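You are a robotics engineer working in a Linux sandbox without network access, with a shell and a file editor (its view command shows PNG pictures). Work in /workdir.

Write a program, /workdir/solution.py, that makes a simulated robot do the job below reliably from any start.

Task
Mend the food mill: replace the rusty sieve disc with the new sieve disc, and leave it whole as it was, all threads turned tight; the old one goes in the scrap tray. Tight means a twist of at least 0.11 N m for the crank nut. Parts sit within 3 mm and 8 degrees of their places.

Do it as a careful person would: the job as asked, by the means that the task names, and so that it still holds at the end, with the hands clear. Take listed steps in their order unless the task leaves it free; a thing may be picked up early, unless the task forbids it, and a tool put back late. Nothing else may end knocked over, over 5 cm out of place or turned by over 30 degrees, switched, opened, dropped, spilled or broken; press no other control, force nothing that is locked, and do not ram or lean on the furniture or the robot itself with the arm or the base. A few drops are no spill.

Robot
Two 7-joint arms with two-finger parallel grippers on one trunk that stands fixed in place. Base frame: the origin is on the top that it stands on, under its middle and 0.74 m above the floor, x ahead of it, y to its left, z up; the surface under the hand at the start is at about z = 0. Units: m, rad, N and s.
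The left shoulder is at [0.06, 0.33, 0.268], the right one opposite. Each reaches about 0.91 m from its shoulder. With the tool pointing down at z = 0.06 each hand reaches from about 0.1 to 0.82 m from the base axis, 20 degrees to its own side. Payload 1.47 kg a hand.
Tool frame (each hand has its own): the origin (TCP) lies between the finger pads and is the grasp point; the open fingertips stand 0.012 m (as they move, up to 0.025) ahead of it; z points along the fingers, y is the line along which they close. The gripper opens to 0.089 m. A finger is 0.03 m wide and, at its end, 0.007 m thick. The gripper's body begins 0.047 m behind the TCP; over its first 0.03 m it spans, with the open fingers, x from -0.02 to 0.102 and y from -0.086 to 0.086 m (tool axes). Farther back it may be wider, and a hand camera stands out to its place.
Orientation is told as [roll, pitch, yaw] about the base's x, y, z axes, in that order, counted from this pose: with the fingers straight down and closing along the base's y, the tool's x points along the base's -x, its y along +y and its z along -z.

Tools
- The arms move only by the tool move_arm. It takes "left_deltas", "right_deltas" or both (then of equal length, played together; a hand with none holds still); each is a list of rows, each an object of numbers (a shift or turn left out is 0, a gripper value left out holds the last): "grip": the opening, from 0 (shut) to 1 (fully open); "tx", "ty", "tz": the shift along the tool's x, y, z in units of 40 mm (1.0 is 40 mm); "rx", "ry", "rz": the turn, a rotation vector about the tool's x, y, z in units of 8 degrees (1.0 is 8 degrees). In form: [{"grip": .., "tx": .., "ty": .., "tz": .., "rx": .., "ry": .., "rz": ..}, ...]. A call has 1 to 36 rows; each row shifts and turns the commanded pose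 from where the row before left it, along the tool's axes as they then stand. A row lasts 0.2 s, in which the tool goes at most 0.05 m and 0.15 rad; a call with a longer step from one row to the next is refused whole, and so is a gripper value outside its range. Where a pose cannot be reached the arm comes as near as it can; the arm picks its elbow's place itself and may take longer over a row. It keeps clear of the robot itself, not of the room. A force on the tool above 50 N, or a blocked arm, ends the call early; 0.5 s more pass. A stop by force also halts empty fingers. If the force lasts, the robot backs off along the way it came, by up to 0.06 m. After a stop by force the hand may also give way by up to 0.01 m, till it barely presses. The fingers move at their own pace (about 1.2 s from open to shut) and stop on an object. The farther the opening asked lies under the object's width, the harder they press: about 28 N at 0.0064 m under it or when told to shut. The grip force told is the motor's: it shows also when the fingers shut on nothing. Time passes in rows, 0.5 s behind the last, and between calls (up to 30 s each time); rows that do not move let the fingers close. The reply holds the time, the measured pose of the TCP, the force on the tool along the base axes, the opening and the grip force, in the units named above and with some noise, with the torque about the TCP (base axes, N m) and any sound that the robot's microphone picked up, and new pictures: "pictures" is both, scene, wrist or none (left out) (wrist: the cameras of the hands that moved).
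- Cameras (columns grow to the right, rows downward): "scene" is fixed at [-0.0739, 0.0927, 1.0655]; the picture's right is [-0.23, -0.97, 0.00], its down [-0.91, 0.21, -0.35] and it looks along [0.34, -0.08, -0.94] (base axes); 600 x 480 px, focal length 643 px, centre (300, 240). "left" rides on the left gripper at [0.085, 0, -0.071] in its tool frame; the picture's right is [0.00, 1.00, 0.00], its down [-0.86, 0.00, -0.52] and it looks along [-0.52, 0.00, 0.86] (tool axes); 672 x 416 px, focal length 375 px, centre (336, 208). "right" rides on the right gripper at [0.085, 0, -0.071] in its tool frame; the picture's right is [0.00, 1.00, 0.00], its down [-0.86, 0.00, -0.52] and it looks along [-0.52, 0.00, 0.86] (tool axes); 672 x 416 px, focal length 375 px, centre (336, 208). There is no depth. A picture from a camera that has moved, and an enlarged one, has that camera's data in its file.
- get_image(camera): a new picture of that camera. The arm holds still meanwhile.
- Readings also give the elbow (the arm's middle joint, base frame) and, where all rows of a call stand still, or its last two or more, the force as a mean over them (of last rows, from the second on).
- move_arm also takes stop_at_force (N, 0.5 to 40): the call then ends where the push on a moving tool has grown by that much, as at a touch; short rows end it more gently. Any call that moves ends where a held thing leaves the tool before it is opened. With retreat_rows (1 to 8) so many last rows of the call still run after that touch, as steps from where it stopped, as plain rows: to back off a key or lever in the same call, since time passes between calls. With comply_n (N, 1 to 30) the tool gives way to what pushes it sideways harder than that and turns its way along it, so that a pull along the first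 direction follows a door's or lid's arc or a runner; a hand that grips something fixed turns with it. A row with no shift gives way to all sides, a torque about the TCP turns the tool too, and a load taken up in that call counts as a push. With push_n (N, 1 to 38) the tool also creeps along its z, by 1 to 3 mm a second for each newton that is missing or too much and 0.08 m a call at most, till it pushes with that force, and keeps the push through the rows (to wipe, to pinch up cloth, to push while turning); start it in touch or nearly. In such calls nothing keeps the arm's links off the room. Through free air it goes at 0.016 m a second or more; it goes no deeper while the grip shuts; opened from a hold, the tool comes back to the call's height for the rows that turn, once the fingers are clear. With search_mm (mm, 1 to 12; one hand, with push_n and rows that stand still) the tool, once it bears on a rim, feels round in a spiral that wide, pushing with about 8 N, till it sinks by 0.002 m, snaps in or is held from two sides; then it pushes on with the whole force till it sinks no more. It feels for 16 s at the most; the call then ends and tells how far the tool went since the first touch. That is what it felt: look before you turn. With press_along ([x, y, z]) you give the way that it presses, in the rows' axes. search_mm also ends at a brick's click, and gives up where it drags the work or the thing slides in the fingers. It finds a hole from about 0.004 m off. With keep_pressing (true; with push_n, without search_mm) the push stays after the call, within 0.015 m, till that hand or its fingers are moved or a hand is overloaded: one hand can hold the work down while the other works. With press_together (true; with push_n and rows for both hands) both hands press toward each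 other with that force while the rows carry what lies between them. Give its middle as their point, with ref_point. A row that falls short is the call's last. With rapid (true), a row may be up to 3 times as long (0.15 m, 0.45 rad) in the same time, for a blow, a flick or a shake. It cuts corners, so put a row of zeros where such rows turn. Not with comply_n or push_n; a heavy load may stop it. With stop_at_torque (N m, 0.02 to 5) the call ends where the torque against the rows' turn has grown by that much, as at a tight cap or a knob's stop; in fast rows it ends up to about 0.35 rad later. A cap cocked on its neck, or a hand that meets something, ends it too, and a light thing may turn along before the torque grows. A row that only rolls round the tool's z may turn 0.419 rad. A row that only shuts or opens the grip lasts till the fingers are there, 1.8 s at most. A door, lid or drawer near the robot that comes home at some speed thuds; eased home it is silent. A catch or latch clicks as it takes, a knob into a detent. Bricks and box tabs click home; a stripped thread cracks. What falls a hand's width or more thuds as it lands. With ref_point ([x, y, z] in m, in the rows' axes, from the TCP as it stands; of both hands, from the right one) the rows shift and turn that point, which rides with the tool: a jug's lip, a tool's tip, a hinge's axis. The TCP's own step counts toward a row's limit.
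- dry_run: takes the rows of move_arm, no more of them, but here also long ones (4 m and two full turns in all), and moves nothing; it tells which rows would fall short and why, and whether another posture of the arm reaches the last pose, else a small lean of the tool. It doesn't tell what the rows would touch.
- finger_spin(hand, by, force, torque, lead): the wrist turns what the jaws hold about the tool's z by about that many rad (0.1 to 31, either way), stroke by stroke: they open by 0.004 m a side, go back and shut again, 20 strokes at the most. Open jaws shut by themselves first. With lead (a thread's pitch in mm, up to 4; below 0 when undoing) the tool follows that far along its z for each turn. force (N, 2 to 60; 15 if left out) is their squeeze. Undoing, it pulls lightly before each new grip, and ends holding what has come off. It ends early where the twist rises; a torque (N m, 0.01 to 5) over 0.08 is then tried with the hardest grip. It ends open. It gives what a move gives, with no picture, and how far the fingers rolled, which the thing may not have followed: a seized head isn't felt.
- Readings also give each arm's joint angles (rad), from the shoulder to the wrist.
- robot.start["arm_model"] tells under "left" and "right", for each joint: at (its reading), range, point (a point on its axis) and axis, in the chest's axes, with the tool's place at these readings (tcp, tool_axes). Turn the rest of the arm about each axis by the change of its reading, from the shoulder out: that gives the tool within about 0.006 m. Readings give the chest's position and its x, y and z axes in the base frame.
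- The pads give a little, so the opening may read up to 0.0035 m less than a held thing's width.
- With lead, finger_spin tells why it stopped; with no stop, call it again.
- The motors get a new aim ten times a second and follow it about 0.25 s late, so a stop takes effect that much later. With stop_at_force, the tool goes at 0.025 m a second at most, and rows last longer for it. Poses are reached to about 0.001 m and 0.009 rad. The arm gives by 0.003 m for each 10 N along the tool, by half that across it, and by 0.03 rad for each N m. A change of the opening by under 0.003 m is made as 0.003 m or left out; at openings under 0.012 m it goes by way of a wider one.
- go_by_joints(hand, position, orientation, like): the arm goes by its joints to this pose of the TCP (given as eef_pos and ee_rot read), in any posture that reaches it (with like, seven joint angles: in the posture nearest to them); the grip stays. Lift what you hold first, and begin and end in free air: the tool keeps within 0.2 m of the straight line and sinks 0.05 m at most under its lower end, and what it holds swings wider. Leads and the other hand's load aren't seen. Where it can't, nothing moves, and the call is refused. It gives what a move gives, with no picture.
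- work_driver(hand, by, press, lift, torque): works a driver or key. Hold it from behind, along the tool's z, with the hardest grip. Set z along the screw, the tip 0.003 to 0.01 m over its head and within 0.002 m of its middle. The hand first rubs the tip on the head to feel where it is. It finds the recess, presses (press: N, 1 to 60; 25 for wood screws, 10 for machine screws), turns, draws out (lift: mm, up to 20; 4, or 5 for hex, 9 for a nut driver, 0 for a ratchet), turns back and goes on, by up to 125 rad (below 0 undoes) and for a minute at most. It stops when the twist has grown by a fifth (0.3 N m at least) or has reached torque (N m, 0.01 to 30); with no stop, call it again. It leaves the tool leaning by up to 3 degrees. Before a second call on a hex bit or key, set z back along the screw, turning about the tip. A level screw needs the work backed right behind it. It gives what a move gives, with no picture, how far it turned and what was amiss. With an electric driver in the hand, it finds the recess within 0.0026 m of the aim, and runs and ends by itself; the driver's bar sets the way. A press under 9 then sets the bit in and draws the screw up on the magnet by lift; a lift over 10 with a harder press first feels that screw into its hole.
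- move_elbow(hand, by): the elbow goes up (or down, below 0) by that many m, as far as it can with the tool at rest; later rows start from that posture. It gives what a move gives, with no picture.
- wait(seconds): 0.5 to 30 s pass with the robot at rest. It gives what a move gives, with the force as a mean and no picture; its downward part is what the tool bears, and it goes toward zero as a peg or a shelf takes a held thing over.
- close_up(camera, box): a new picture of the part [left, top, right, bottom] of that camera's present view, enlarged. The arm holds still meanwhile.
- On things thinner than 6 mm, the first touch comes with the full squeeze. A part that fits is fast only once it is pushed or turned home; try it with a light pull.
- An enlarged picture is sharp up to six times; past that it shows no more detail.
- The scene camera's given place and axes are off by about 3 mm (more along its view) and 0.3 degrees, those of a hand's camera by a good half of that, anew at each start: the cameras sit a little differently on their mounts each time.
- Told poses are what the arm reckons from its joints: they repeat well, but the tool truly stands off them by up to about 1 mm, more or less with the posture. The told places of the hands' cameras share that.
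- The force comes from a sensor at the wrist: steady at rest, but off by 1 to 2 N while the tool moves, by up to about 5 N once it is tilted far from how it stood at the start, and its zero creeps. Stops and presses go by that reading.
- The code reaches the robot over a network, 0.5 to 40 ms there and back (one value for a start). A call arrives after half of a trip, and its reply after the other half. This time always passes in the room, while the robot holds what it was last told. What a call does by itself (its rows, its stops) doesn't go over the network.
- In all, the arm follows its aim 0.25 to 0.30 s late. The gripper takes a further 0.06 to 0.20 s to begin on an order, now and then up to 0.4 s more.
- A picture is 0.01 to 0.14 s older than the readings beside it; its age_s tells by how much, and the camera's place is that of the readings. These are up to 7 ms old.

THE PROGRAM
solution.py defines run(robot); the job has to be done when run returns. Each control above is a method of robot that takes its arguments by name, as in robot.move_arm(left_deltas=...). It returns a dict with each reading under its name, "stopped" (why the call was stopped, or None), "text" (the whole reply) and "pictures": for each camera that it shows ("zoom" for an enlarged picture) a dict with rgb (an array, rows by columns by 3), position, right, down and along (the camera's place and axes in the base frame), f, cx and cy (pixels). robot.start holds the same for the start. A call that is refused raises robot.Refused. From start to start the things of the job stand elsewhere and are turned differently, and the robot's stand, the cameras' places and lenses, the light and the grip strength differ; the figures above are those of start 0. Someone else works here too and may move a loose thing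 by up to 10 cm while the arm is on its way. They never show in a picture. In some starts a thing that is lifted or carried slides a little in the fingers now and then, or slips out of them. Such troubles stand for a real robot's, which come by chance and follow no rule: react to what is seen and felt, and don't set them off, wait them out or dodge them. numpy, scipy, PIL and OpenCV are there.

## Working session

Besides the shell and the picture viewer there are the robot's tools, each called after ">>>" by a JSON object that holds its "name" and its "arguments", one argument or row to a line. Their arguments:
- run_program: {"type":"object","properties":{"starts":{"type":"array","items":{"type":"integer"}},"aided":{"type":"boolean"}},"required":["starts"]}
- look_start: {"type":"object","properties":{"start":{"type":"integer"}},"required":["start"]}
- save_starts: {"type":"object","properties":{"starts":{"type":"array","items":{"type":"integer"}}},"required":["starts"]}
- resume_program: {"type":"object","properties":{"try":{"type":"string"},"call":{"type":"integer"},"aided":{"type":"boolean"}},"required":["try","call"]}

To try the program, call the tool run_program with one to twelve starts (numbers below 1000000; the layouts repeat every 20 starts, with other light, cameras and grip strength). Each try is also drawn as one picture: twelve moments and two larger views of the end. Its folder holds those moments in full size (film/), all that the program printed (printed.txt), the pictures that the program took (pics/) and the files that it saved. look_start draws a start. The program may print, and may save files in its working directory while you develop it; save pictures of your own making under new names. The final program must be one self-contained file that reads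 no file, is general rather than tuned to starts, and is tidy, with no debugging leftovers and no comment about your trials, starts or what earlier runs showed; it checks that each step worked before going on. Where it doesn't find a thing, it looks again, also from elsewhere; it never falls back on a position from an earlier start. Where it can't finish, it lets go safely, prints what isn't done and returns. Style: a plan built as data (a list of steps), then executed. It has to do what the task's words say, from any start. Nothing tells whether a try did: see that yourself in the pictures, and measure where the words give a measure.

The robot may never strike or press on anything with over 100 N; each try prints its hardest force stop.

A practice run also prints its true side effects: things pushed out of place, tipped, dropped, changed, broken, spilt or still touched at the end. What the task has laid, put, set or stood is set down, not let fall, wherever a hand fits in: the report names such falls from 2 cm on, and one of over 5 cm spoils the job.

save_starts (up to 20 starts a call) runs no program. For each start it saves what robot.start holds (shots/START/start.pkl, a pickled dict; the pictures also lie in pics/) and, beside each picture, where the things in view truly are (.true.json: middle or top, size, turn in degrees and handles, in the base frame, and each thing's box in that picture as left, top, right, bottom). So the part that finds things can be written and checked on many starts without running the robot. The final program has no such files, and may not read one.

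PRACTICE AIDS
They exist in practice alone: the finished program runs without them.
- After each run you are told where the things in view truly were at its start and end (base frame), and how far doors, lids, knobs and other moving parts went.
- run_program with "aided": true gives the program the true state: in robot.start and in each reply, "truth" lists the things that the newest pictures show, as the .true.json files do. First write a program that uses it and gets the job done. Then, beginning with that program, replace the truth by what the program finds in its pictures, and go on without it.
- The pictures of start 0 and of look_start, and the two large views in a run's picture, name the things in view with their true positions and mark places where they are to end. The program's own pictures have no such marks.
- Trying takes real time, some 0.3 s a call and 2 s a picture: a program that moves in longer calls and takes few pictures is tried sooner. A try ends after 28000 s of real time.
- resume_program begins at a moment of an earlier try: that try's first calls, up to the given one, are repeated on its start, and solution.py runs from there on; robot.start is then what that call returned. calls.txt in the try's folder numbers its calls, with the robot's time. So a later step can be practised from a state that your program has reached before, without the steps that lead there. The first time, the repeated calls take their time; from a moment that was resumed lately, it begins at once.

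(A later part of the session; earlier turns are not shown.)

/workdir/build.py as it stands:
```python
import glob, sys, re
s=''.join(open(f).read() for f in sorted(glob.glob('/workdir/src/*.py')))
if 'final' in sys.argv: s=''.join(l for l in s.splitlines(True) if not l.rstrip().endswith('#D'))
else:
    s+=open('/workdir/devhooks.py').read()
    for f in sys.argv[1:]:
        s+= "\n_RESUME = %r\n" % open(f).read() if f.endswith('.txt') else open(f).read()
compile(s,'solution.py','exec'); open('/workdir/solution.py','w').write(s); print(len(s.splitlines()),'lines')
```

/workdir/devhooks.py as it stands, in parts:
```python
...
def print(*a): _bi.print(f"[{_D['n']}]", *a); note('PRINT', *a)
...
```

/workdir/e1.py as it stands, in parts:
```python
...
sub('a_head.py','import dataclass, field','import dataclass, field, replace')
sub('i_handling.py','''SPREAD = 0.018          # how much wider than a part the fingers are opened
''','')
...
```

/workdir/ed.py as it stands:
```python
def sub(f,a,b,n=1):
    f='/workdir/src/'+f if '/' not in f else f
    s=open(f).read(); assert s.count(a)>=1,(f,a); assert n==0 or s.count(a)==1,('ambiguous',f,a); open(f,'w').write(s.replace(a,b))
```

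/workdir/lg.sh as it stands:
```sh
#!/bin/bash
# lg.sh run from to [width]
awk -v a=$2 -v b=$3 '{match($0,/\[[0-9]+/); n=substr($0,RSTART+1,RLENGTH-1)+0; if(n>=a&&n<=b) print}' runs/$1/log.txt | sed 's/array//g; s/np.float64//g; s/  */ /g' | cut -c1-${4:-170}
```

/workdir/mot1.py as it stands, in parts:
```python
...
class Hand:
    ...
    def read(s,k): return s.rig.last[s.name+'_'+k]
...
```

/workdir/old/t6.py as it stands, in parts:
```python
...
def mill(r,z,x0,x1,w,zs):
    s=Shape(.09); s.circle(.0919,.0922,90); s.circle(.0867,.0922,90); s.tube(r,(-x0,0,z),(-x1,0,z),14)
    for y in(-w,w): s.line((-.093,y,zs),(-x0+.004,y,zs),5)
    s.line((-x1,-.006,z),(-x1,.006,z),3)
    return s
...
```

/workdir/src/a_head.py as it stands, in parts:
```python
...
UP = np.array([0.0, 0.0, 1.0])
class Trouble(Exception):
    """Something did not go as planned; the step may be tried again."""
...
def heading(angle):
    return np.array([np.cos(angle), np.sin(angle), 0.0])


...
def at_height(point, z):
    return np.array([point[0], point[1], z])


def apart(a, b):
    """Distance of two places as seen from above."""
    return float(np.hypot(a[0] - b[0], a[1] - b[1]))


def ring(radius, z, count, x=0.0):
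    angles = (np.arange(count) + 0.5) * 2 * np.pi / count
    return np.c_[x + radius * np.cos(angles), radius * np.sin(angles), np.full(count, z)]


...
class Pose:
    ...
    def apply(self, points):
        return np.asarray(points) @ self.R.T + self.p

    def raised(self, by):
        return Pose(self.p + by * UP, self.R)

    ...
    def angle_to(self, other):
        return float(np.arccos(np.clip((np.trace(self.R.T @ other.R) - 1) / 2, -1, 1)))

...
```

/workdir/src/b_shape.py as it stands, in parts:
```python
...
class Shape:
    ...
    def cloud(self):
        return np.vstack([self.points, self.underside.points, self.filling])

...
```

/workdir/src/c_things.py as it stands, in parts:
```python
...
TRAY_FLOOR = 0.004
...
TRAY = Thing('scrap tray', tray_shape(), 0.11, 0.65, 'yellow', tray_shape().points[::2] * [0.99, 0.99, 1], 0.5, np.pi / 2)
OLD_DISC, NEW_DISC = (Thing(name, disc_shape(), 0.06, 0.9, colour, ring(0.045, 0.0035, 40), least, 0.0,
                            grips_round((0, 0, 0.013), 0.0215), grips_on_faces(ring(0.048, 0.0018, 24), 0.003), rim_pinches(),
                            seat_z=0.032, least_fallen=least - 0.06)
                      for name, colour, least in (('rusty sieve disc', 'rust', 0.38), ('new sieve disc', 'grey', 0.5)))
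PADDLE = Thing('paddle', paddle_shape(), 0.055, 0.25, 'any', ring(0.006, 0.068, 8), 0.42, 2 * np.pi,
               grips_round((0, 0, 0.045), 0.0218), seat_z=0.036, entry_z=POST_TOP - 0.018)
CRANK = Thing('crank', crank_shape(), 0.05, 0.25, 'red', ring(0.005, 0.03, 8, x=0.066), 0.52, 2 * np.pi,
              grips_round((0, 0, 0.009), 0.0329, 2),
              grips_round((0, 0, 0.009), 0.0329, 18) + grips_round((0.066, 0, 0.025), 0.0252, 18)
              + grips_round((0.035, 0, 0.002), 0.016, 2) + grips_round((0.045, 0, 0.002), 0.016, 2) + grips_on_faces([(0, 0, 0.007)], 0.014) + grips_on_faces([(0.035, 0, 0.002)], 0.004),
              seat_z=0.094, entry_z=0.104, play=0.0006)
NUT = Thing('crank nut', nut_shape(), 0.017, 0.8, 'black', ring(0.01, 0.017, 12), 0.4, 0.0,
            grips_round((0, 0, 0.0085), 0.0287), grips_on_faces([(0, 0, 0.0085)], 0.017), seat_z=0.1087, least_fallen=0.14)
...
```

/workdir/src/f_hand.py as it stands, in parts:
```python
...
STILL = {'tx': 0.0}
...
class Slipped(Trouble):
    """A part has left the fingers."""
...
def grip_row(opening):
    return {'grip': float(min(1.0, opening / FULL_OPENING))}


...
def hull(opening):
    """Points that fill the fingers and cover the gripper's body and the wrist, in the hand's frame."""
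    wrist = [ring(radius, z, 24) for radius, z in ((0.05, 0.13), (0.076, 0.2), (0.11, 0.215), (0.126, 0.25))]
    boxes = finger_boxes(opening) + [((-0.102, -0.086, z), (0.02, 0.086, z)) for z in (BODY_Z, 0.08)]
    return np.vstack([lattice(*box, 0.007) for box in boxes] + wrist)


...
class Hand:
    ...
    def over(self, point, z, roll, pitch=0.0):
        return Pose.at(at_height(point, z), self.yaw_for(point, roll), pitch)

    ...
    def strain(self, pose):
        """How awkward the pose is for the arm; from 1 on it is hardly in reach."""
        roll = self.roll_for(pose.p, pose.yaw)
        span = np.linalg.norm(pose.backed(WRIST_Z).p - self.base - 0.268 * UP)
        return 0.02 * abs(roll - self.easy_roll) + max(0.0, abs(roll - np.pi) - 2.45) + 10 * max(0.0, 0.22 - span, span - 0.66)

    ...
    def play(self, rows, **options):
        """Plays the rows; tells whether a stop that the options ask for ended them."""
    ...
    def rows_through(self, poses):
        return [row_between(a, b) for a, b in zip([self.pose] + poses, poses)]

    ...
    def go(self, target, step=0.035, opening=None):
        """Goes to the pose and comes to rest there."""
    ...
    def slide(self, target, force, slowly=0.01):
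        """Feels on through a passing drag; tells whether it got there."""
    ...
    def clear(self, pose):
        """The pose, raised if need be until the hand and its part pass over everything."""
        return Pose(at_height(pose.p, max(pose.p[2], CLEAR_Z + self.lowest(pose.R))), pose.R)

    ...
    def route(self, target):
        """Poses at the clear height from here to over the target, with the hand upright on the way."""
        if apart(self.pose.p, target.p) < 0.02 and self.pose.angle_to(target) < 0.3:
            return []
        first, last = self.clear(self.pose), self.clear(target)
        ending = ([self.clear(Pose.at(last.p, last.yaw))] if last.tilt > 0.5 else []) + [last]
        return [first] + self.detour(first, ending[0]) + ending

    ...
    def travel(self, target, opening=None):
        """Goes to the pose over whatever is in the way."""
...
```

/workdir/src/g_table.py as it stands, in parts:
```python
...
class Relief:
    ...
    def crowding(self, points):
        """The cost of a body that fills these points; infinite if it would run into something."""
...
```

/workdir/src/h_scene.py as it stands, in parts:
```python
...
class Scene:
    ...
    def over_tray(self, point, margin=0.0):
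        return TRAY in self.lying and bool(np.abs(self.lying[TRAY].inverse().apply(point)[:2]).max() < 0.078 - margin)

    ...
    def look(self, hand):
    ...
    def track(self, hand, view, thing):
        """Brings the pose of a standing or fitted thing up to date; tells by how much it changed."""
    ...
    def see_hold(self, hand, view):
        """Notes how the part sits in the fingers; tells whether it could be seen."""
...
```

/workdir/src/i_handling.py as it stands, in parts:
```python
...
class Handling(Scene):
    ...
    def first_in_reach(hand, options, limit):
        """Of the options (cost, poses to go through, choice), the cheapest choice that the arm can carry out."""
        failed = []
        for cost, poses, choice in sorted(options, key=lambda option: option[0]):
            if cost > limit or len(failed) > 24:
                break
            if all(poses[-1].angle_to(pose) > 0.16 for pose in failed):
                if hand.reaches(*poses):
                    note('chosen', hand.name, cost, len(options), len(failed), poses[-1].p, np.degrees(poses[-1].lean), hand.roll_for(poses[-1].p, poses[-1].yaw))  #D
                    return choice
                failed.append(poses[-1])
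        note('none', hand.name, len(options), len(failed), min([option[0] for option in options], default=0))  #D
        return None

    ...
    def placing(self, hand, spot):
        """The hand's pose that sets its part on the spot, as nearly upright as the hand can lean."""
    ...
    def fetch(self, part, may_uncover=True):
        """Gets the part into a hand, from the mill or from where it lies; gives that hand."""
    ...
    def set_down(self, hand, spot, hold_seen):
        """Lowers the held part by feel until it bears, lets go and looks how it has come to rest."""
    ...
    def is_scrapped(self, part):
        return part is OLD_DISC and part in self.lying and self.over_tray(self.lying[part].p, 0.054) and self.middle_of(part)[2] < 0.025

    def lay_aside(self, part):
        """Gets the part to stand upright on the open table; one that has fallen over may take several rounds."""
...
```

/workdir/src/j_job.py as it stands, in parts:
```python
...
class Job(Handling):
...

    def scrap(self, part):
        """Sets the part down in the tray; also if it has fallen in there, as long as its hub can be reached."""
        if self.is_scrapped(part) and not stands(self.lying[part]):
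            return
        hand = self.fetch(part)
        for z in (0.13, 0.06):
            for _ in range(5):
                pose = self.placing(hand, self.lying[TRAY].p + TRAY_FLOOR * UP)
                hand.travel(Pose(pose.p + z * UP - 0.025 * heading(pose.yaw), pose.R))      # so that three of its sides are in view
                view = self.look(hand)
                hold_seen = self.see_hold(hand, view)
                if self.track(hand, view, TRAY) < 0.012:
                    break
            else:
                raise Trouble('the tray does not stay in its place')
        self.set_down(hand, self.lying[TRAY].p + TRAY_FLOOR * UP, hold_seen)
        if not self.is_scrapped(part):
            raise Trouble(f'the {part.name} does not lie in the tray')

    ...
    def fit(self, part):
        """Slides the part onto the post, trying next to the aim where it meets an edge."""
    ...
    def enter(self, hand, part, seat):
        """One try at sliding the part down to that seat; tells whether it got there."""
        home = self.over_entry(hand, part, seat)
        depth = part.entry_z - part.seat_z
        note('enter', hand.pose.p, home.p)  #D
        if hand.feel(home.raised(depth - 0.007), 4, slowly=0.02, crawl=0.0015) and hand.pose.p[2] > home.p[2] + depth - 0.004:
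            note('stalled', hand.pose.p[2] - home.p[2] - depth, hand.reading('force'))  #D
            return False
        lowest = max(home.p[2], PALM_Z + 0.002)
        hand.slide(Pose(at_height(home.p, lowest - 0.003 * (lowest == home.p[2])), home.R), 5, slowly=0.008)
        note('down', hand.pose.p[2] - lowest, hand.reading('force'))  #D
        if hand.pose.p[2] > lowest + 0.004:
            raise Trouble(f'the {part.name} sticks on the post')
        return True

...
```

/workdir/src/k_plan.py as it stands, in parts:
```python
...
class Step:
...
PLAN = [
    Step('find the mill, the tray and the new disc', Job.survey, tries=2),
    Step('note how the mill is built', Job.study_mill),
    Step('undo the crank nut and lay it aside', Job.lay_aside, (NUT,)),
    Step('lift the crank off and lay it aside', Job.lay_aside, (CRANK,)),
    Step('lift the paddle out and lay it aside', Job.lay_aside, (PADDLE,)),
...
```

View /workdir/runs/041_start8/film.png

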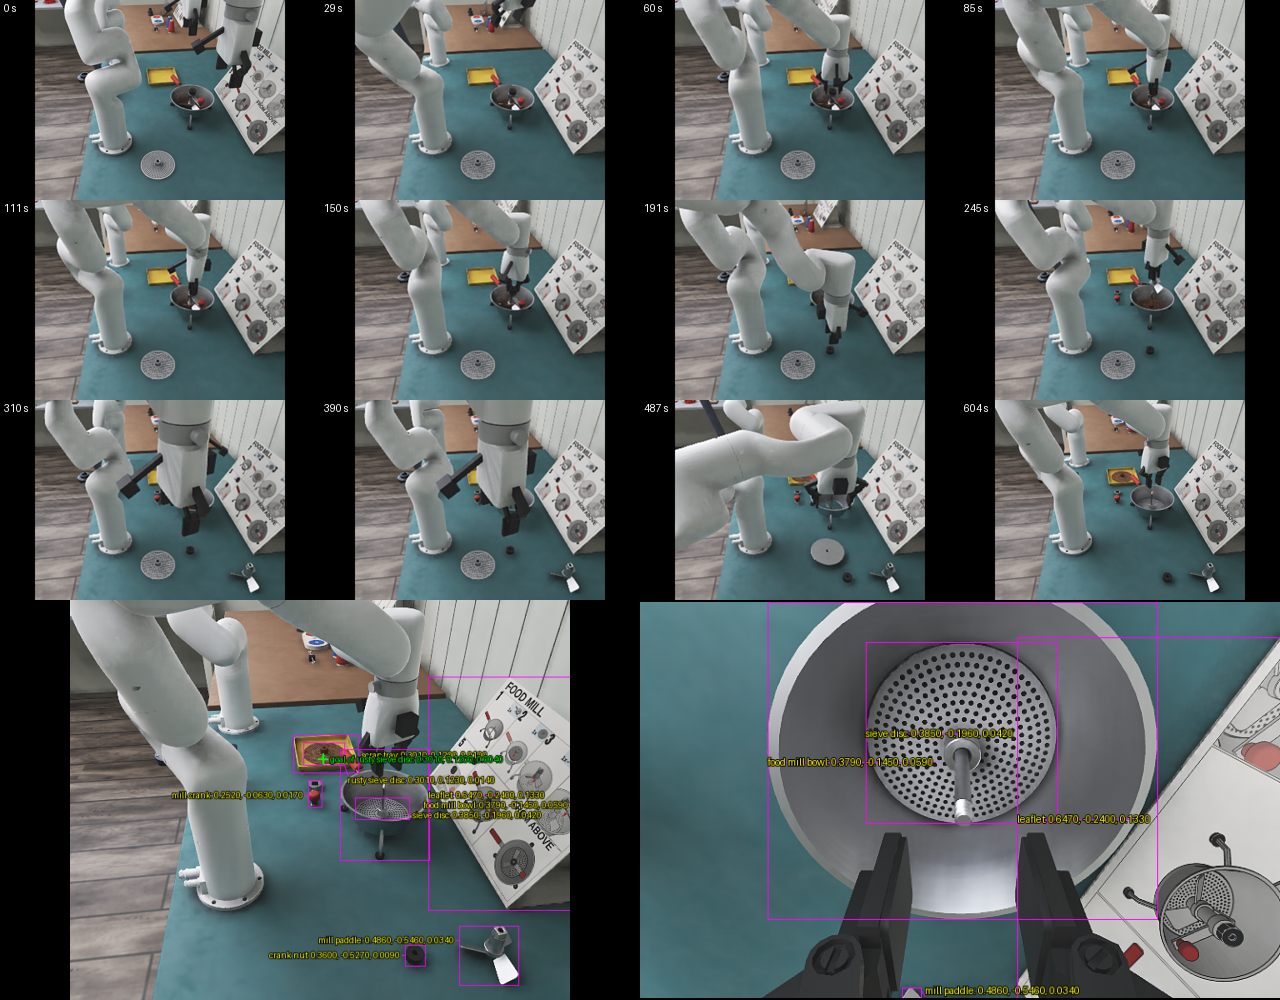

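```bash
cd /workdir; ./lg.sh 040_start79 158 184 220 | grep -v "truth food\|handle\|rim \|tug\|undo \|snug\|anchors"; sed -n 165,176p runs/040_start79/calls.txt; ./lg.sh 040_start76 156 176 220 | grep -v "truth food\|handle\|rim \|tug\|undo \|snug\|anchors"; grep -h "left the tool" runs/0[2-4]*/log.txt | wc -l; for d in runs/03[1357]_* runs/040_* runs/022_*; do grep -H -A1 "left the tool" $d/log.txt 2>/dev/null| cut -c1-150; done
```

```text
 [162 308s] mount left [-1. 0.5 1.2] [ 0.1156 -0.071 -0. ] [0.89, 0.94, 0.95, 0.87]
 [163 308s] chosen left 0.0011 42 0 [ 0.1908 -0.0987 0.064 ] [ 0. 0. -0.] 5.4563
 [169 318s] near rusty sieve disc 0.6606 [190.5 -98.7 32. ] -103.2597 [0. 0. 0.] 1
 [169 318s] truth rusty sieve disc err mm [-1.5 -0.7 0. ] yaw -103.3 -103.0 tilt 0.0 0 at [0.192, -0.098, 0.042]
 [172 325s] chosen left 0.0534 35 0 [0.2507 0.2173 0.0438] [ 0.1146 0.1146 -0. ] 5.4011
 [173 328s] STOP move_arm stopped in row 14 (left hand): the held thing left the tool; the commanded pose is now the measured one
 [173 328s] PRINT put the rusty disc in the scrap tray: the rusty sieve disc slipped out of the fingers
 [180 338s] fallen rusty sieve disc 0.72x392@(0.242,0.245,0.012)/8 0.60x341@(0.242,0.244,0.017)/172 0.00x0@(0.191,-0.098,0.032)/0
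 [180 338s] truth rusty sieve disc err mm [-0.8 0.6 0.3] yaw -38.1 -68.0 tilt 7.7 8 at [0.243, 0.244, 0.022]
 [181 338s] chosen left 0.0641 123 0 [0.242 0.2403 0.044 ] [ 0.8 -7.7 0. ] 1.8873
165 311.2 s move_arm
166 311.2 s get_image
167 317.1 s move_arm
168 317.8 s move_arm
169 317.8 s get_image
170 319.2 s move_arm
171 324.6 s move_arm
172 324.6 s dry_run
173 327.6 s move_arm
174 328.7 s move_arm
175 330.7 s move_arm
176 330.7 s get_image
 [158 295s] near rusty sieve disc 0.55 [ 379.6 -192.3 32. ] -91.081 [0. 0. 0.] 1
 [158 295s] truth rusty sieve disc err mm [0.6 0.7 0. ] yaw -91.1 -91.0 tilt 0.0 0 at [0.379, -0.193, 0.042]
 [161 302s] chosen left 0.0533 35 0 [0.2523 0.1705 0.0442] [-0.1719 -0.2865 0. ] 5.4009
 [162 305s] STOP move_arm stopped in row 10 (left hand): the held thing left the tool; the commanded pose is now the measured one
 [162 305s] PRINT SOUND thud
 [162 305s] PRINT put the rusty disc in the scrap tray: the rusty sieve disc slipped out of the fingers
 [170 317s] fallen rusty sieve disc 0.76x389@(0.308,0.055,0.012)/11 0.67x345@(0.308,0.054,0.019)/166 -0.40x20@(0.380,-0.192,0.031)/175
 [170 317s] truth rusty sieve disc err mm [1.2 2.5 0.4] yaw 155.7 -75.0 tilt 11.2 12 at [0.307, 0.053, 0.022]
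 [171 317s] chosen left 0.1259 54 0 [0.308 0.0492 0.0437] [11.2 0.9 -0. ] 0.7222
20
runs/035_start11/log.txt:  [95 187s] STOP move_arm stopped in row 10 (right hand): the held thing left the tool; the commanded pose is now the measure
runs/035_start11/log.txt-  [95 187s] PRINT SOUND thud
runs/035_start20/log.txt:  [250 467s] STOP move_arm stopped in row 10 (right hand): the held thing left the tool; the commanded pose is now the measur
runs/035_start20/log.txt-  [250 467s] PRINT SOUND thud
--
runs/035_start20/log.txt:  [299 566s] STOP move_arm stopped in row 5 (right hand): the held thing left the tool; the commanded pose is now the measure
runs/035_start20/log.txt-  [299 566s] PRINT put the crank back: the crank slipped out of the fingers
runs/035_start23/log.txt:  [184 357s] STOP move_arm stopped in row 6 (right hand): the held thing left the tool; the commanded pose is now the measure
runs/035_start23/log.txt-  [184 357s] PRINT put the new disc in: the new sieve disc slipped out of the fingers
runs/040_start71/log.txt:  [164 303s] STOP move_arm stopped in row 18 (left hand): the held thing left the tool; the commanded pose is now the measure
runs/040_start71/log.txt-  [164 303s] PRINT put the rusty disc in the scrap tray: the rusty sieve disc slipped out of the fingers
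--
runs/040_start71/log.txt:  [293 522s] STOP move_arm stopped in row 5 (right hand): the held thing left the tool; the commanded pose is now the measure
runs/040_start71/log.txt-  [293 522s] PRINT put the crank back: the crank slipped out of the fingers
runs/040_start74/log.txt:  [110 214s] STOP move_arm stopped in row 8 (right hand): the held thing left the tool; the commanded pose is now the measure
runs/040_start74/log.txt-  [110 214s] PRINT lift the crank off and lay it aside: the crank slipped out of the fingers
runs/040_start76/log.txt:  [162 305s] STOP move_arm stopped in row 10 (left hand): the held thing left the tool; the commanded pose is now the measure
runs/040_start76/log.txt-  [162 305s] PRINT SOUND thud
runs/040_start79/log.txt:  [173 328s] STOP move_arm stopped in row 14 (left hand): the held thing left the tool; the commanded pose is now the measure
runs/040_start79/log.txt-  [173 328s] PRINT put the rusty disc in the scrap tray: the rusty sieve disc slipped out of the fingers
--
runs/040_start79/log.txt:  [272 496s] STOP move_arm stopped in row 5 (right hand): the held thing left the tool; the commanded pose is now the measure
runs/040_start79/log.txt-  [272 496s] PRINT put the paddle back: the paddle slipped out of the fingers
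runs/022_start7/log.txt:  [92 191s] STOP move_arm stopped in row 1 (right hand): the held thing left the tool; the commanded pose is now the measured 
runs/022_start7/log.txt-  [92 191s] PRINT lift the crank off and lay it aside: the crank slipped out of the fingers
```

```bash
cd /workdir; cat > /tmp/e.py <<'E'
from ed import sub
s=open('/workdir/src/j_job.py').read()
a=s.index('    def scrap(self, part):'); b=s.index('        self.set_down(hand, self.lying[TRAY].p + TRAY_FLOOR * UP, hold_seen)')
s=s[:a]+'''    def over_tray_floor(self, hand):
        """The hand's pose with its part just over the tray's rim, and so that three sides of the tray are in view."""
        pose = self.placing(hand, self.lying[TRAY].p + TRAY_FLOOR * UP)
        return Pose(pose.p + 0.03 * UP - 0.025 * heading(pose.yaw), pose.R)

    def beside_tray(self, hand, target):
        """The nearest pose from which the held part can be brought in level to the target."""
        relief, options = self.relief(), []
        body = np.vstack([hull(0.04), hand.hold.apply(hand.part.shape.cloud[::10])]) @ target.R.T
        for offset in np.vstack([ring(radius, 0.0, 20) for radius in (0.14, 0.17, 0.2)]):
            pose = Pose(target.p + offset, target.R)
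            way = [*np.linspace(target.p, pose.p, 4)[1:], *np.linspace(pose.p, pose.raised(0.12).p, 4)[1:]]
            crossing = sum(self.over_tray(point, -hand.part.radius) for point in np.linspace(hand.pose.p, pose.p, 12))
            cost = 2 * apart(hand.pose.p, pose.p) + 0.7 * crossing + hand.strain(pose) + relief.crowding(np.vstack([body + point for point in way]))
            options.append((cost, (pose, target), pose))
        return self.first_in_reach(hand, options, 4) or target

    def scrap(self, part):
        """Brings the part in low from the side, since it must not fall into the tray, and sets it down there."""
        if self.is_scrapped(part):
            return
        hand = self.fetch(part)
        for _ in range(5):
            hand.travel(self.beside_tray(hand, self.over_tray_floor(hand)))
            self.see_hold(hand, self.look(hand))
            target = self.over_tray_floor(hand)
            hand.go(Pose(at_height(hand.pose.p, target.p[2]), hand.pose.R))
            if not hand.slide(target, 5, slowly=0.001):
                raise Trouble(f'the {part.name} met something on its way to the tray')
            hand.play([STILL])
            view = self.look(hand)
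            hold_seen = self.see_hold(hand, view)
            if self.track(hand, view, TRAY) < 0.03:
                break
        else:
            raise Trouble('the tray does not stay in its place')
'''+s[b:]
open('/workdir/src/j_job.py','w').write(s)
sub('i_handling.py','''            if all(poses[-1].angle_to(pose) > 0.16 for pose in failed):''','''            if all(poses[0].angle_to(pose) > 0.16 or apart(poses[0].p, pose.p) > 0.07 for pose in failed):''')
sub('i_handling.py','''failed.append(poses[-1])''','''failed.append(poses[0])''')
E
python3 /tmp/e.py; sed -n '/def set_down/,/def park/p' src/i_handling.py
```

```text
    def set_down(self, hand, spot, hold_seen):
        """Lowers the held part by feel until it bears, lets go and looks how it has come to rest."""
        part, target = hand.part, self.placing(hand, spot)
        if hand.route(target):
            hand.travel(target.raised(0.09))
        hand.go(Pose(at_height(target.p, hand.pose.p[2]), target.R))
        bears = hand.feel(target.raised(-0.014), 3, slowly=0.024, crawl=0.0025)
        note('contact', bears, hand.pose.p[2] - target.p[2], np.degrees((hand.pose @ hand.hold).tilt))  #D
        if hold_seen and (not bears or hand.pose.p[2] > target.p[2] + 0.016):
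            raise Trouble(f'the {part.name} did not come to stand')
        pose = Pose(at_height(hand.pose.p, target.p[2]), hand.pose.R) @ hand.hold
        hand.let_go()
        self.lose(part, pose)
        hand.go(hand.pose.backed(0.07), step=0.02)
        if hold_seen and pose.tilt < 0.12 and target.tilt < 0.35:
            self.put(part, Pose.at(at_height(pose.p, 0.0), pose.yaw))
            self.track(hand, self.look(hand), part)
        else:
            self.seek(part)

    def park(self, hand):
```

```bash
cd /workdir; cat > /tmp/e.py <<'E'
from ed import sub
sub('i_handling.py','''        if hand.route(target):
            hand.travel(target.raised(0.09))''','''        if hand.pose.angle_to(target) > 0.5 or apart(hand.pose.p, target.p) > 0.07:
            hand.travel(target.raised(0.09))''')
E
python3 /tmp/e.py; python3 build.py
```

```text
2286 lines
```

>>> {"name": "run_program", "arguments": {
  "starts": [62,74,79,76,68,65],
  "aided": true
}}

```text
start 62: the program ran to its end; ended at 632 s after 323 calls; force stops 0; side effects: none; picture: runs/042_start62/film.png
truly, at the start (base frame, m): food mill bowl middle [0.318, -0.039, 0.059], turned -91.0 degrees; sieve disc middle [0.332, -0.313, 0.01], turned 16.0 degrees; mill paddle middle [0.309, -0.098, 0.07], turned -91.0 degrees; mill crank middle [0.309, -0.122, 0.11], turned -91.0 degrees; crank nut middle [0.309, -0.09, 0.117], turned -91.0 degrees; rusty sieve disc middle [0.309, -0.09, 0.042], turned -91.0 degrees; scrap tray inside top [0.25, 0.32, 0.004], turned -90.0 degrees; leaflet middle [0.592, -0.04, 0.133], turned -96.0 degrees; scrap tray middle [0.25, 0.32, 0.01], turned -90.0 degrees
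truly, at the end (base frame, m): food mill bowl middle [0.315, -0.036, 0.059], turned -91.0 degrees; sieve disc middle [0.306, -0.087, 0.042], turned 55.0 degrees; mill paddle middle [0.305, -0.096, 0.07], turned -94.0 degrees; mill crank middle [0.304, -0.119, 0.11], turned -95.0 degrees; crank nut middle [0.306, -0.087, 0.117], turned 26.0 degrees; rusty sieve disc middle [0.249, 0.324, 0.014], turned -55.0 degrees; scrap tray inside top [0.25, 0.32, 0.004], turned -90.0 degrees
[323] The mill is mended.

start 74: the program ran to its end; ended at 676 s after 353 calls; force stops 0; side effects: none; picture: runs/042_start74/film.png
truly, at the start (base frame, m): food mill bowl middle [0.251, -0.002, 0.059], turned -91.0 degrees; sieve disc middle [0.272, -0.299, 0.01], turned -34.0 degrees; mill paddle middle [0.24, -0.062, 0.07], turned -91.0 degrees; mill crank middle [0.24, -0.085, 0.11], turned -91.0 degrees; crank nut middle [0.241, -0.053, 0.117], turned -91.0 degrees; rusty sieve disc middle [0.241, -0.053, 0.042], turned -91.0 degrees; leaflet middle [0.569, -0.094, 0.133], turned -78.0 degrees; scrap tray middle [0.3, 0.27, 0.01], turned -90.0 degrees
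truly, at the end (base frame, m): food mill bowl middle [0.247, -0.002, 0.059], turned -92.0 degrees; sieve disc middle [0.237, -0.053, 0.042], turned 14.0 degrees; mill paddle middle [0.236, -0.061, 0.07], turned -95.0 degrees; mill crank middle [0.234, -0.084, 0.111], turned -96.0 degrees; crank nut middle [0.237, -0.053, 0.117], turned -107.0 degrees; rusty sieve disc middle [0.3, 0.271, 0.014], turned -20.0 degrees; scrap tray inside top [0.3, 0.27, 0.004], turned -90.0 degrees
[173] put the rusty disc in the scrap tray: the rusty sieve disc slipped out of the fingers
[353] The mill is mended.

start 79: the program ran to its end; ended at 622 s after 317 calls; force stops 0; side effects: none; picture: runs/042_start79/film.png
truly, at the start (base frame, m): food mill bowl middle [0.212, -0.048, 0.059], turned -103.0 degrees; sieve disc middle [0.37, -0.336, 0.01], turned -23.0 degrees; mill paddle middle [0.189, -0.105, 0.07], turned -103.0 degrees; mill crank middle [0.185, -0.128, 0.11], turned -103.0 degrees; crank nut middle [0.192, -0.096, 0.117], turned -103.0 degrees; rusty sieve disc middle [0.192, -0.096, 0.042], turned -103.0 degrees; scrap tray inside top [0.25, 0.22, 0.004], turned -90.0 degrees; leaflet middle [0.535, -0.015, 0.133], turned -88.0 degrees; scrap tray middle [0.25, 0.22, 0.01], turned -90.0 degrees
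truly, at the end (base frame, m): food mill bowl middle [0.211, -0.05, 0.059], turned -103.0 degrees; sieve disc middle [0.19, -0.098, 0.042], turned 39.0 degrees; mill paddle middle [0.188, -0.105, 0.07], turned -107.0 degrees; mill crank middle [0.182, -0.128, 0.111], turned -108.0 degrees; crank nut middle [0.191, -0.098, 0.117], turned 113.0 degrees; rusty sieve disc middle [0.25, 0.222, 0.014], turned -66.0 degrees; scrap tray inside top [0.25, 0.22, 0.004], turned -90.0 degrees
[317] The mill is mended.

start 76: the program ran to its end; ended at 654 s after 342 calls; force stops 0; side effects: none; picture: runs/042_start76/film.png
truly, at the start (base frame, m): food mill bowl middle [0.39, -0.142, 0.059], turned -94.0 degrees; sieve disc middle [0.293, -0.42, 0.01], turned -130.0 degrees; mill paddle middle [0.377, -0.201, 0.07], turned -94.0 degrees; mill crank middle [0.376, -0.224, 0.11], turned -94.0 degrees; crank nut middle [0.378, -0.192, 0.117], turned -94.0 degrees; rusty sieve disc middle [0.378, -0.192, 0.042], turned -94.0 degrees; scrap tray inside top [0.25, 0.17, 0.004], turned -90.0 degrees; leaflet middle [0.621, -0.137, 0.133], turned -92.0 degrees
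truly, at the end (base frame, m): food mill bowl middle [0.39, -0.143, 0.059], turned -94.0 degrees; sieve disc middle [0.379, -0.193, 0.042], turned -87.0 degrees; mill paddle middle [0.378, -0.202, 0.07], turned -95.0 degrees; mill crank middle [0.376, -0.225, 0.11], turned -97.0 degrees; crank nut middle [0.379, -0.193, 0.117], turned 69.0 degrees; rusty sieve disc middle [0.251, 0.17, 0.014], turned -68.0 degrees; scrap tray inside top [0.25, 0.17, 0.004], turned -90.0 degrees
[223] put the paddle back: the paddle sticks on the post
[342] The mill is mended.

start 68: the program ran to its end; ended at 576 s after 296 calls; force stops 0; side effects: none; picture: runs/042_start68/film.png
truly, at the start (base frame, m): food mill bowl middle [0.379, -0.146, 0.059], turned -75.0 degrees; sieve disc middle [0.209, -0.45, 0.01], turned -15.0 degrees; mill paddle middle [0.386, -0.206, 0.07], turned -75.0 degrees; mill crank middle [0.393, -0.228, 0.11], turned -75.0 degrees; crank nut middle [0.384, -0.197, 0.117], turned -75.0 degrees; rusty sieve disc middle [0.384, -0.197, 0.042], turned -75.0 degrees; scrap tray inside top [0.3, 0.12, 0.004], turned -90.0 degrees; scrap tray middle [0.3, 0.12, 0.01], turned -90.0 degrees; leaflet middle [0.647, -0.24, 0.133], turned -89.0 degrees
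truly, at the end (base frame, m): food mill bowl middle [0.384, -0.15, 0.059], turned -76.0 degrees; sieve disc middle [0.388, -0.202, 0.042], turned 47.0 degrees; mill paddle middle [0.389, -0.21, 0.07], turned -80.0 degrees; mill crank middle [0.393, -0.233, 0.11], turned -81.0 degrees; crank nut middle [0.388, -0.202, 0.117], turned 6.0 degrees; rusty sieve disc middle [0.301, 0.12, 0.014], turned -76.0 degrees; scrap tray inside top [0.3, 0.12, 0.004], turned -90.0 degrees
[296] The mill is mended.

start 65: the program ran to its end; ended at 590 s after 301 calls; force stops 0; side effects: none; picture: runs/042_start65/film.png
truly, at the start (base frame, m): food mill bowl middle [0.38, -0.017, 0.059], turned -60.0 degrees; sieve disc middle [0.197, -0.311, 0.01], turned 17.0 degrees; mill paddle middle [0.402, -0.074, 0.07], turned -60.0 degrees; mill crank middle [0.414, -0.094, 0.11], turned -60.0 degrees; crank nut middle [0.398, -0.066, 0.117], turned -60.0 degrees; rusty sieve disc middle [0.398, -0.066, 0.042], turned -60.0 degrees; scrap tray inside top [0.3, 0.27, 0.004], turned -90.0 degrees; scrap tray middle [0.3, 0.27, 0.01], turned -90.0 degrees; leaflet middle [0.668, -0.004, 0.133], turned -89.0 degrees
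truly, at the end (base frame, m): food mill bowl middle [0.38, -0.019, 0.059], turned -61.0 degrees; sieve disc middle [0.398, -0.068, 0.042], turned 45.0 degrees; mill paddle middle [0.402, -0.075, 0.07], turned -62.0 degrees; mill crank middle [0.413, -0.096, 0.11], turned -63.0 degrees; crank nut middle [0.398, -0.068, 0.117], turned 98.0 degrees; rusty sieve disc middle [0.3, 0.269, 0.014], turned -22.0 degrees; scrap tray inside top [0.3, 0.27, 0.004], turned -90.0 degrees
[301] The mill is mended.
```

```bash
cd /workdir; for s in 62 74 79 76 68 65; do echo == $s; awk '/===== put the rusty/,/===== put the new/' runs/042_start$s/log.txt | grep "chosen\|none\|PRINT\|truth scrap\|contact\|fallen\|dry" | sed 's/array//g; s/  */ /g' | cut -c1-130; done; ./lg.sh 042_start76 214 232 200 | grep -v "truth food\|handle\|rim \|tug\|undo \|snug\|anchors"
```

```text
== 62
 [159 299s] chosen left 0.0011 42 0 [ 0.3069 -0.0885 0.064 ] [0. 0. 0.] 5.453
 [169 316s] chosen left 0.3326 35 0 [0.2512 0.3215 0.044 ] [-0.1719 -0.5157 -0. ] 4.8016
 [170 316s] chosen left 0.6165 60 0 [0.25 0.3465 0.074 ] [-0.1719 -0.5157 -0. ] 4.6707
 [175 326s] chosen left 0.3313 35 0 [0.2519 0.3204 0.0441] [ 0.0142 -0.3338 -0. ] 4.9572
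 [180 339s] truth scrap tray err mm [-1.5 4.5 0. ] yaw 0.2 -90.0 tilt 0.0 0 at [0.25, 0.32, 0.01]
 [181 339s] chosen left 0.3516 35 0 [0.2494 0.3225 0.0444] [-0.0747 -0.4234 0. ] 4.9603
 [183 343s] contact True -0.0007 0.2547
== 74
 [165 307s] chosen left 0.0002 42 0 [ 0.2413 -0.0519 0.064 ] [ 0. 0. -0.] 5.3901
 [173 319s] PRINT put the rusty disc in the scrap tray: the rusty sieve disc slipped out of the fingers
 [181 334s] fallen rusty sieve disc 0.67x362@(0.239,-0.053,0.032)/1 0.61x332@(0.239,-0.054,0.035)/180 -0.19x58@(0.321,0.167,0.047)
 [182 334s] chosen left 0.0014 42 0 [ 0.2385 -0.0531 0.0637] [-0.6144 -0.4379 -0. ] 1.0945
 [191 356s] chosen left 0.0554 35 0 [0.3035 0.2715 0.0446] [-0.6227 0.0563 -0. ] 1.0496
 [192 356s] chosen left 0.6379 60 0 [0.2864 0.2534 0.0746] [-0.6227 0.0563 -0. ] 1.1404
 [201 372s] chosen left 0.0544 35 0 [0.3042 0.2711 0.0441] [-0.7227 -0.1033 0. ] 1.3506
 [205 380s] truth scrap tray err mm [-0.1 1.5 0. ] yaw 0.1 -90.0 tilt 0.0 0 at [0.3, 0.27, 0.01]
 [206 380s] chosen left 0.0549 35 0 [0.3 0.2711 0.0441] [-0.5398 -0.0709 0. ] 1.5013
 [208 385s] contact True 0.0002 0.2165
== 79
 [158 299s] chosen left 0.0013 42 0 [ 0.1914 -0.0991 0.064 ] [0. 0. 0.] 5.4652
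 [167 314s] chosen left 0.053 35 0 [0.2509 0.2181 0.0437] [0.1719 0.2865 0. ] 5.3979
 [168 314s] chosen left 0.7664 60 0 [0.247 0.2428 0.0737] [0.1719 0.2865 0. ] 5.304
 [177 330s] chosen left 0.0525 35 0 [0.2518 0.2164 0.044 ] [ 0.3289 0.3427 -0. ] 5.4026
 [182 342s] truth scrap tray err mm [-1. 1.6 0. ] yaw -0.1 -90.0 tilt 0.0 0 at [0.25, 0.22, 0.01]
 [183 342s] chosen left 0.0554 35 0 [0.2494 0.2209 0.0442] [0.2447 0.5029 0. ] 5.2521
 [185 346s] contact True -0.0004 0.4159
== 76
 [154 293s] chosen left 0.0003 42 0 [ 0.379 -0.192 0.064] [0. 0. 0.] 5.3665
 [163 309s] chosen left 0.0533 35 0 [0.2519 0.1717 0.0441] [ 0.2865 -0.1146 0. ] 5.2467
 [164 309s] chosen left 0.5533 60 0 [0.2558 0.1964 0.0741] [ 0.2865 -0.1146 0. ] 5.1558
 [169 318s] chosen left 0.052 35 0 [0.2514 0.171 0.0444] [-0.1901 0.3321 -0. ] 5.4002
 [174 331s] truth scrap tray err mm [0.7 0.6 0. ] yaw -0.2 -90.0 tilt 0.0 0 at [0.25, 0.17, 0.01]
 [175 331s] chosen left 0.052 35 0 [0.2501 0.172 0.0445] [0.1911 0.0177 0. ] 5.3972
 [177 335s] contact True -0.0006 0.0549
== 68
 [144 269s] chosen left 0.0004 42 0 [ 0.3871 -0.1993 0.064 ] [0. 0. 0.] 5.3923
 [153 285s] chosen left 0.0534 35 0 [0.3045 0.1189 0.0442] [ 0.2292 -0.1146 -0. ] 5.4014
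 [154 285s] chosen left 0.6141 60 0 [0.3051 0.1439 0.0742] [ 0.2292 -0.1146 -0. ] 5.3386
 [163 301s] chosen left 0.0524 35 0 [0.3039 0.1191 0.0443] [-0.282 0.5308 -0. ] 5.1022
 [168 312s] truth scrap tray err mm [ 1.7 -0.5 0. ] yaw -0.0 -90.0 tilt 0.0 0 at [0.3, 0.12, 0.01]
 [169 312s] chosen left 0.0528 35 0 [0.3006 0.1191 0.0444] [-0.1817 0.4523 -0. ] 5.1033
 [171 316s] contact True -0.0005 0.303
== 65
 [145 277s] chosen left 0.0007 42 0 [ 0.399 -0.0678 0.064 ] [ 0. 0. -0.] 5.3497
 [154 293s] chosen left 0.0524 35 0 [0.3019 0.2654 0.0439] [-0.1719 -0.2865 0. ] 5.2516
 [155 293s] chosen left 0.6301 60 0 [0.2951 0.2895 0.0739] [-0.1719 -0.2865 0. ] 5.1616
 [160 302s] chosen left 0.052 35 0 [0.3019 0.2648 0.0441] [-0.0971 0.0533 0. ] 5.4043
 [165 315s] truth scrap tray err mm [-0. -0.6 0. ] yaw -0.1 -90.0 tilt 0.0 0 at [0.3, 0.27, 0.01]
 [166 315s] chosen left 0.052 35 0 [0.3003 0.2683 0.0439] [ 0.0433 -0.0723 0. ] 5.404
 [168 319s] contact True -0.0001 0.2185
 [217 400s] held paddle 0.6556 [ 0.5 0.2 -63.8] [ 0.2175 -0.35 -0. ] 7.202 | 0.5456 [ 0.6 -0.2 -66.8] [3.5 1.5 0. ] 6.6033
 [217 400s] truth paddle err mm [1.2 0. 0.3] yaw -86.9 -86.0 tilt 0.4 0 at [0.378, -0.202, 0.181]
 [220 406s] enter [ 0.3794 -0.1925 0.1691] [ 0.3797 -0.1926 0.0998]
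 [223 413s] down 0.0053 [-0.6, 0.5, 0.2]
 [223 413s] PRINT put the paddle back: the paddle sticks on the post
 [224 418s] spot [ 0.31 -0.41 0. ] 0.3628
 [225 418s] chosen right 0.0002 35 0 [ 0.3105 -0.4104 0.0621] [-0.4067 -0.0662 -0. ] 3.149
 [229 425s] held paddle 0.4127 [ -3.2 -0.1 -64. ] [ 0.1979 -0.377 -0. ] 0.1148 | 0.723 [ 0.6 -0.1 -70.1] [ 0.8372 -0.0831 -0. ] -0.2884
 [229 425s] truth paddle err mm [ 0.5 -0.4 -0.7] yaw -131.3 -131.0 tilt 0.6 0 at [0.304, -0.416, 0.117]
 [229 425s] ground 62 62
 [230 425s] chosen right 0.0009 35 0 [ 0.3111 -0.4112 0.0684] [-0.4025 -0.7388 -0. ] 3.2968
 [232 432s] contact True 0.0009 0.2623
```

```bash
cd /workdir; python3 - <<'E'
from ed import sub
sub('j_job.py','if hand.pose.p[2] > lowest + 0.004:','if hand.pose.p[2] > lowest + 0.009:       # it may have slid a little in the fingers')
E
cat > xloop.py <<'E'

# repeated drops over the mill, for testing the recovery
STACK = (OLD_DISC, PADDLE, CRANK, NUT)
_LOOP, _LOOP_SEED, _LOOP_SPREAD = [CRANK] * 6, 0, 0.02
_done = set()
def _drop(job, part, k):
    if k in _done: return print('CYCLE OK', part.name)
    for upper in reversed(STACK[STACK.index(part) + 1:]): job.lay_aside(upper)
    for lower in STACK[:STACK.index(part)]: job.fit(lower)
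    rng = np.random.default_rng(_LOOP_SEED + k + int(abs(job.left.link.robot.start['left_eef_pos'][0] * 1e4 + job.left.link.robot.start['right_eef_pos'][1] * 1e7)))
    hand = job.fetch(part)
    pose = hand.clear(hand.over(job.mill.p + np.r_[rng.normal(0, _LOOP_SPREAD, 2), 0], 0.1, rng.uniform(1, 5.3)))
    hand.travel(pose.raised(0.03))
    side = rng.normal(0, 0.008, 2) * (rng.random() < 0.5)
    rows = hand.rows_through([Pose(pose.p + np.r_[side * j, 0.03 - 0.0 * j], pose.R) for j in range(1, 5)])
    hand.go(pose); hand.part = None
    hand.play([dict(row, **grip_row(hand.opening + 0.008)) for row in rows[1:]]); hand.play([grip_row(0.0)])
    _done.add(k); raise Slipped(part, hand.pose @ hand.hold)
def _loop(): PLAN[3:] = [Step(f'drop {k} {part.name}', _drop, (part, k), tries=7) for k, part in enumerate(_LOOP)]
_loop()
E
python3 build.py xloop.py
```

```text
2306 lines
```

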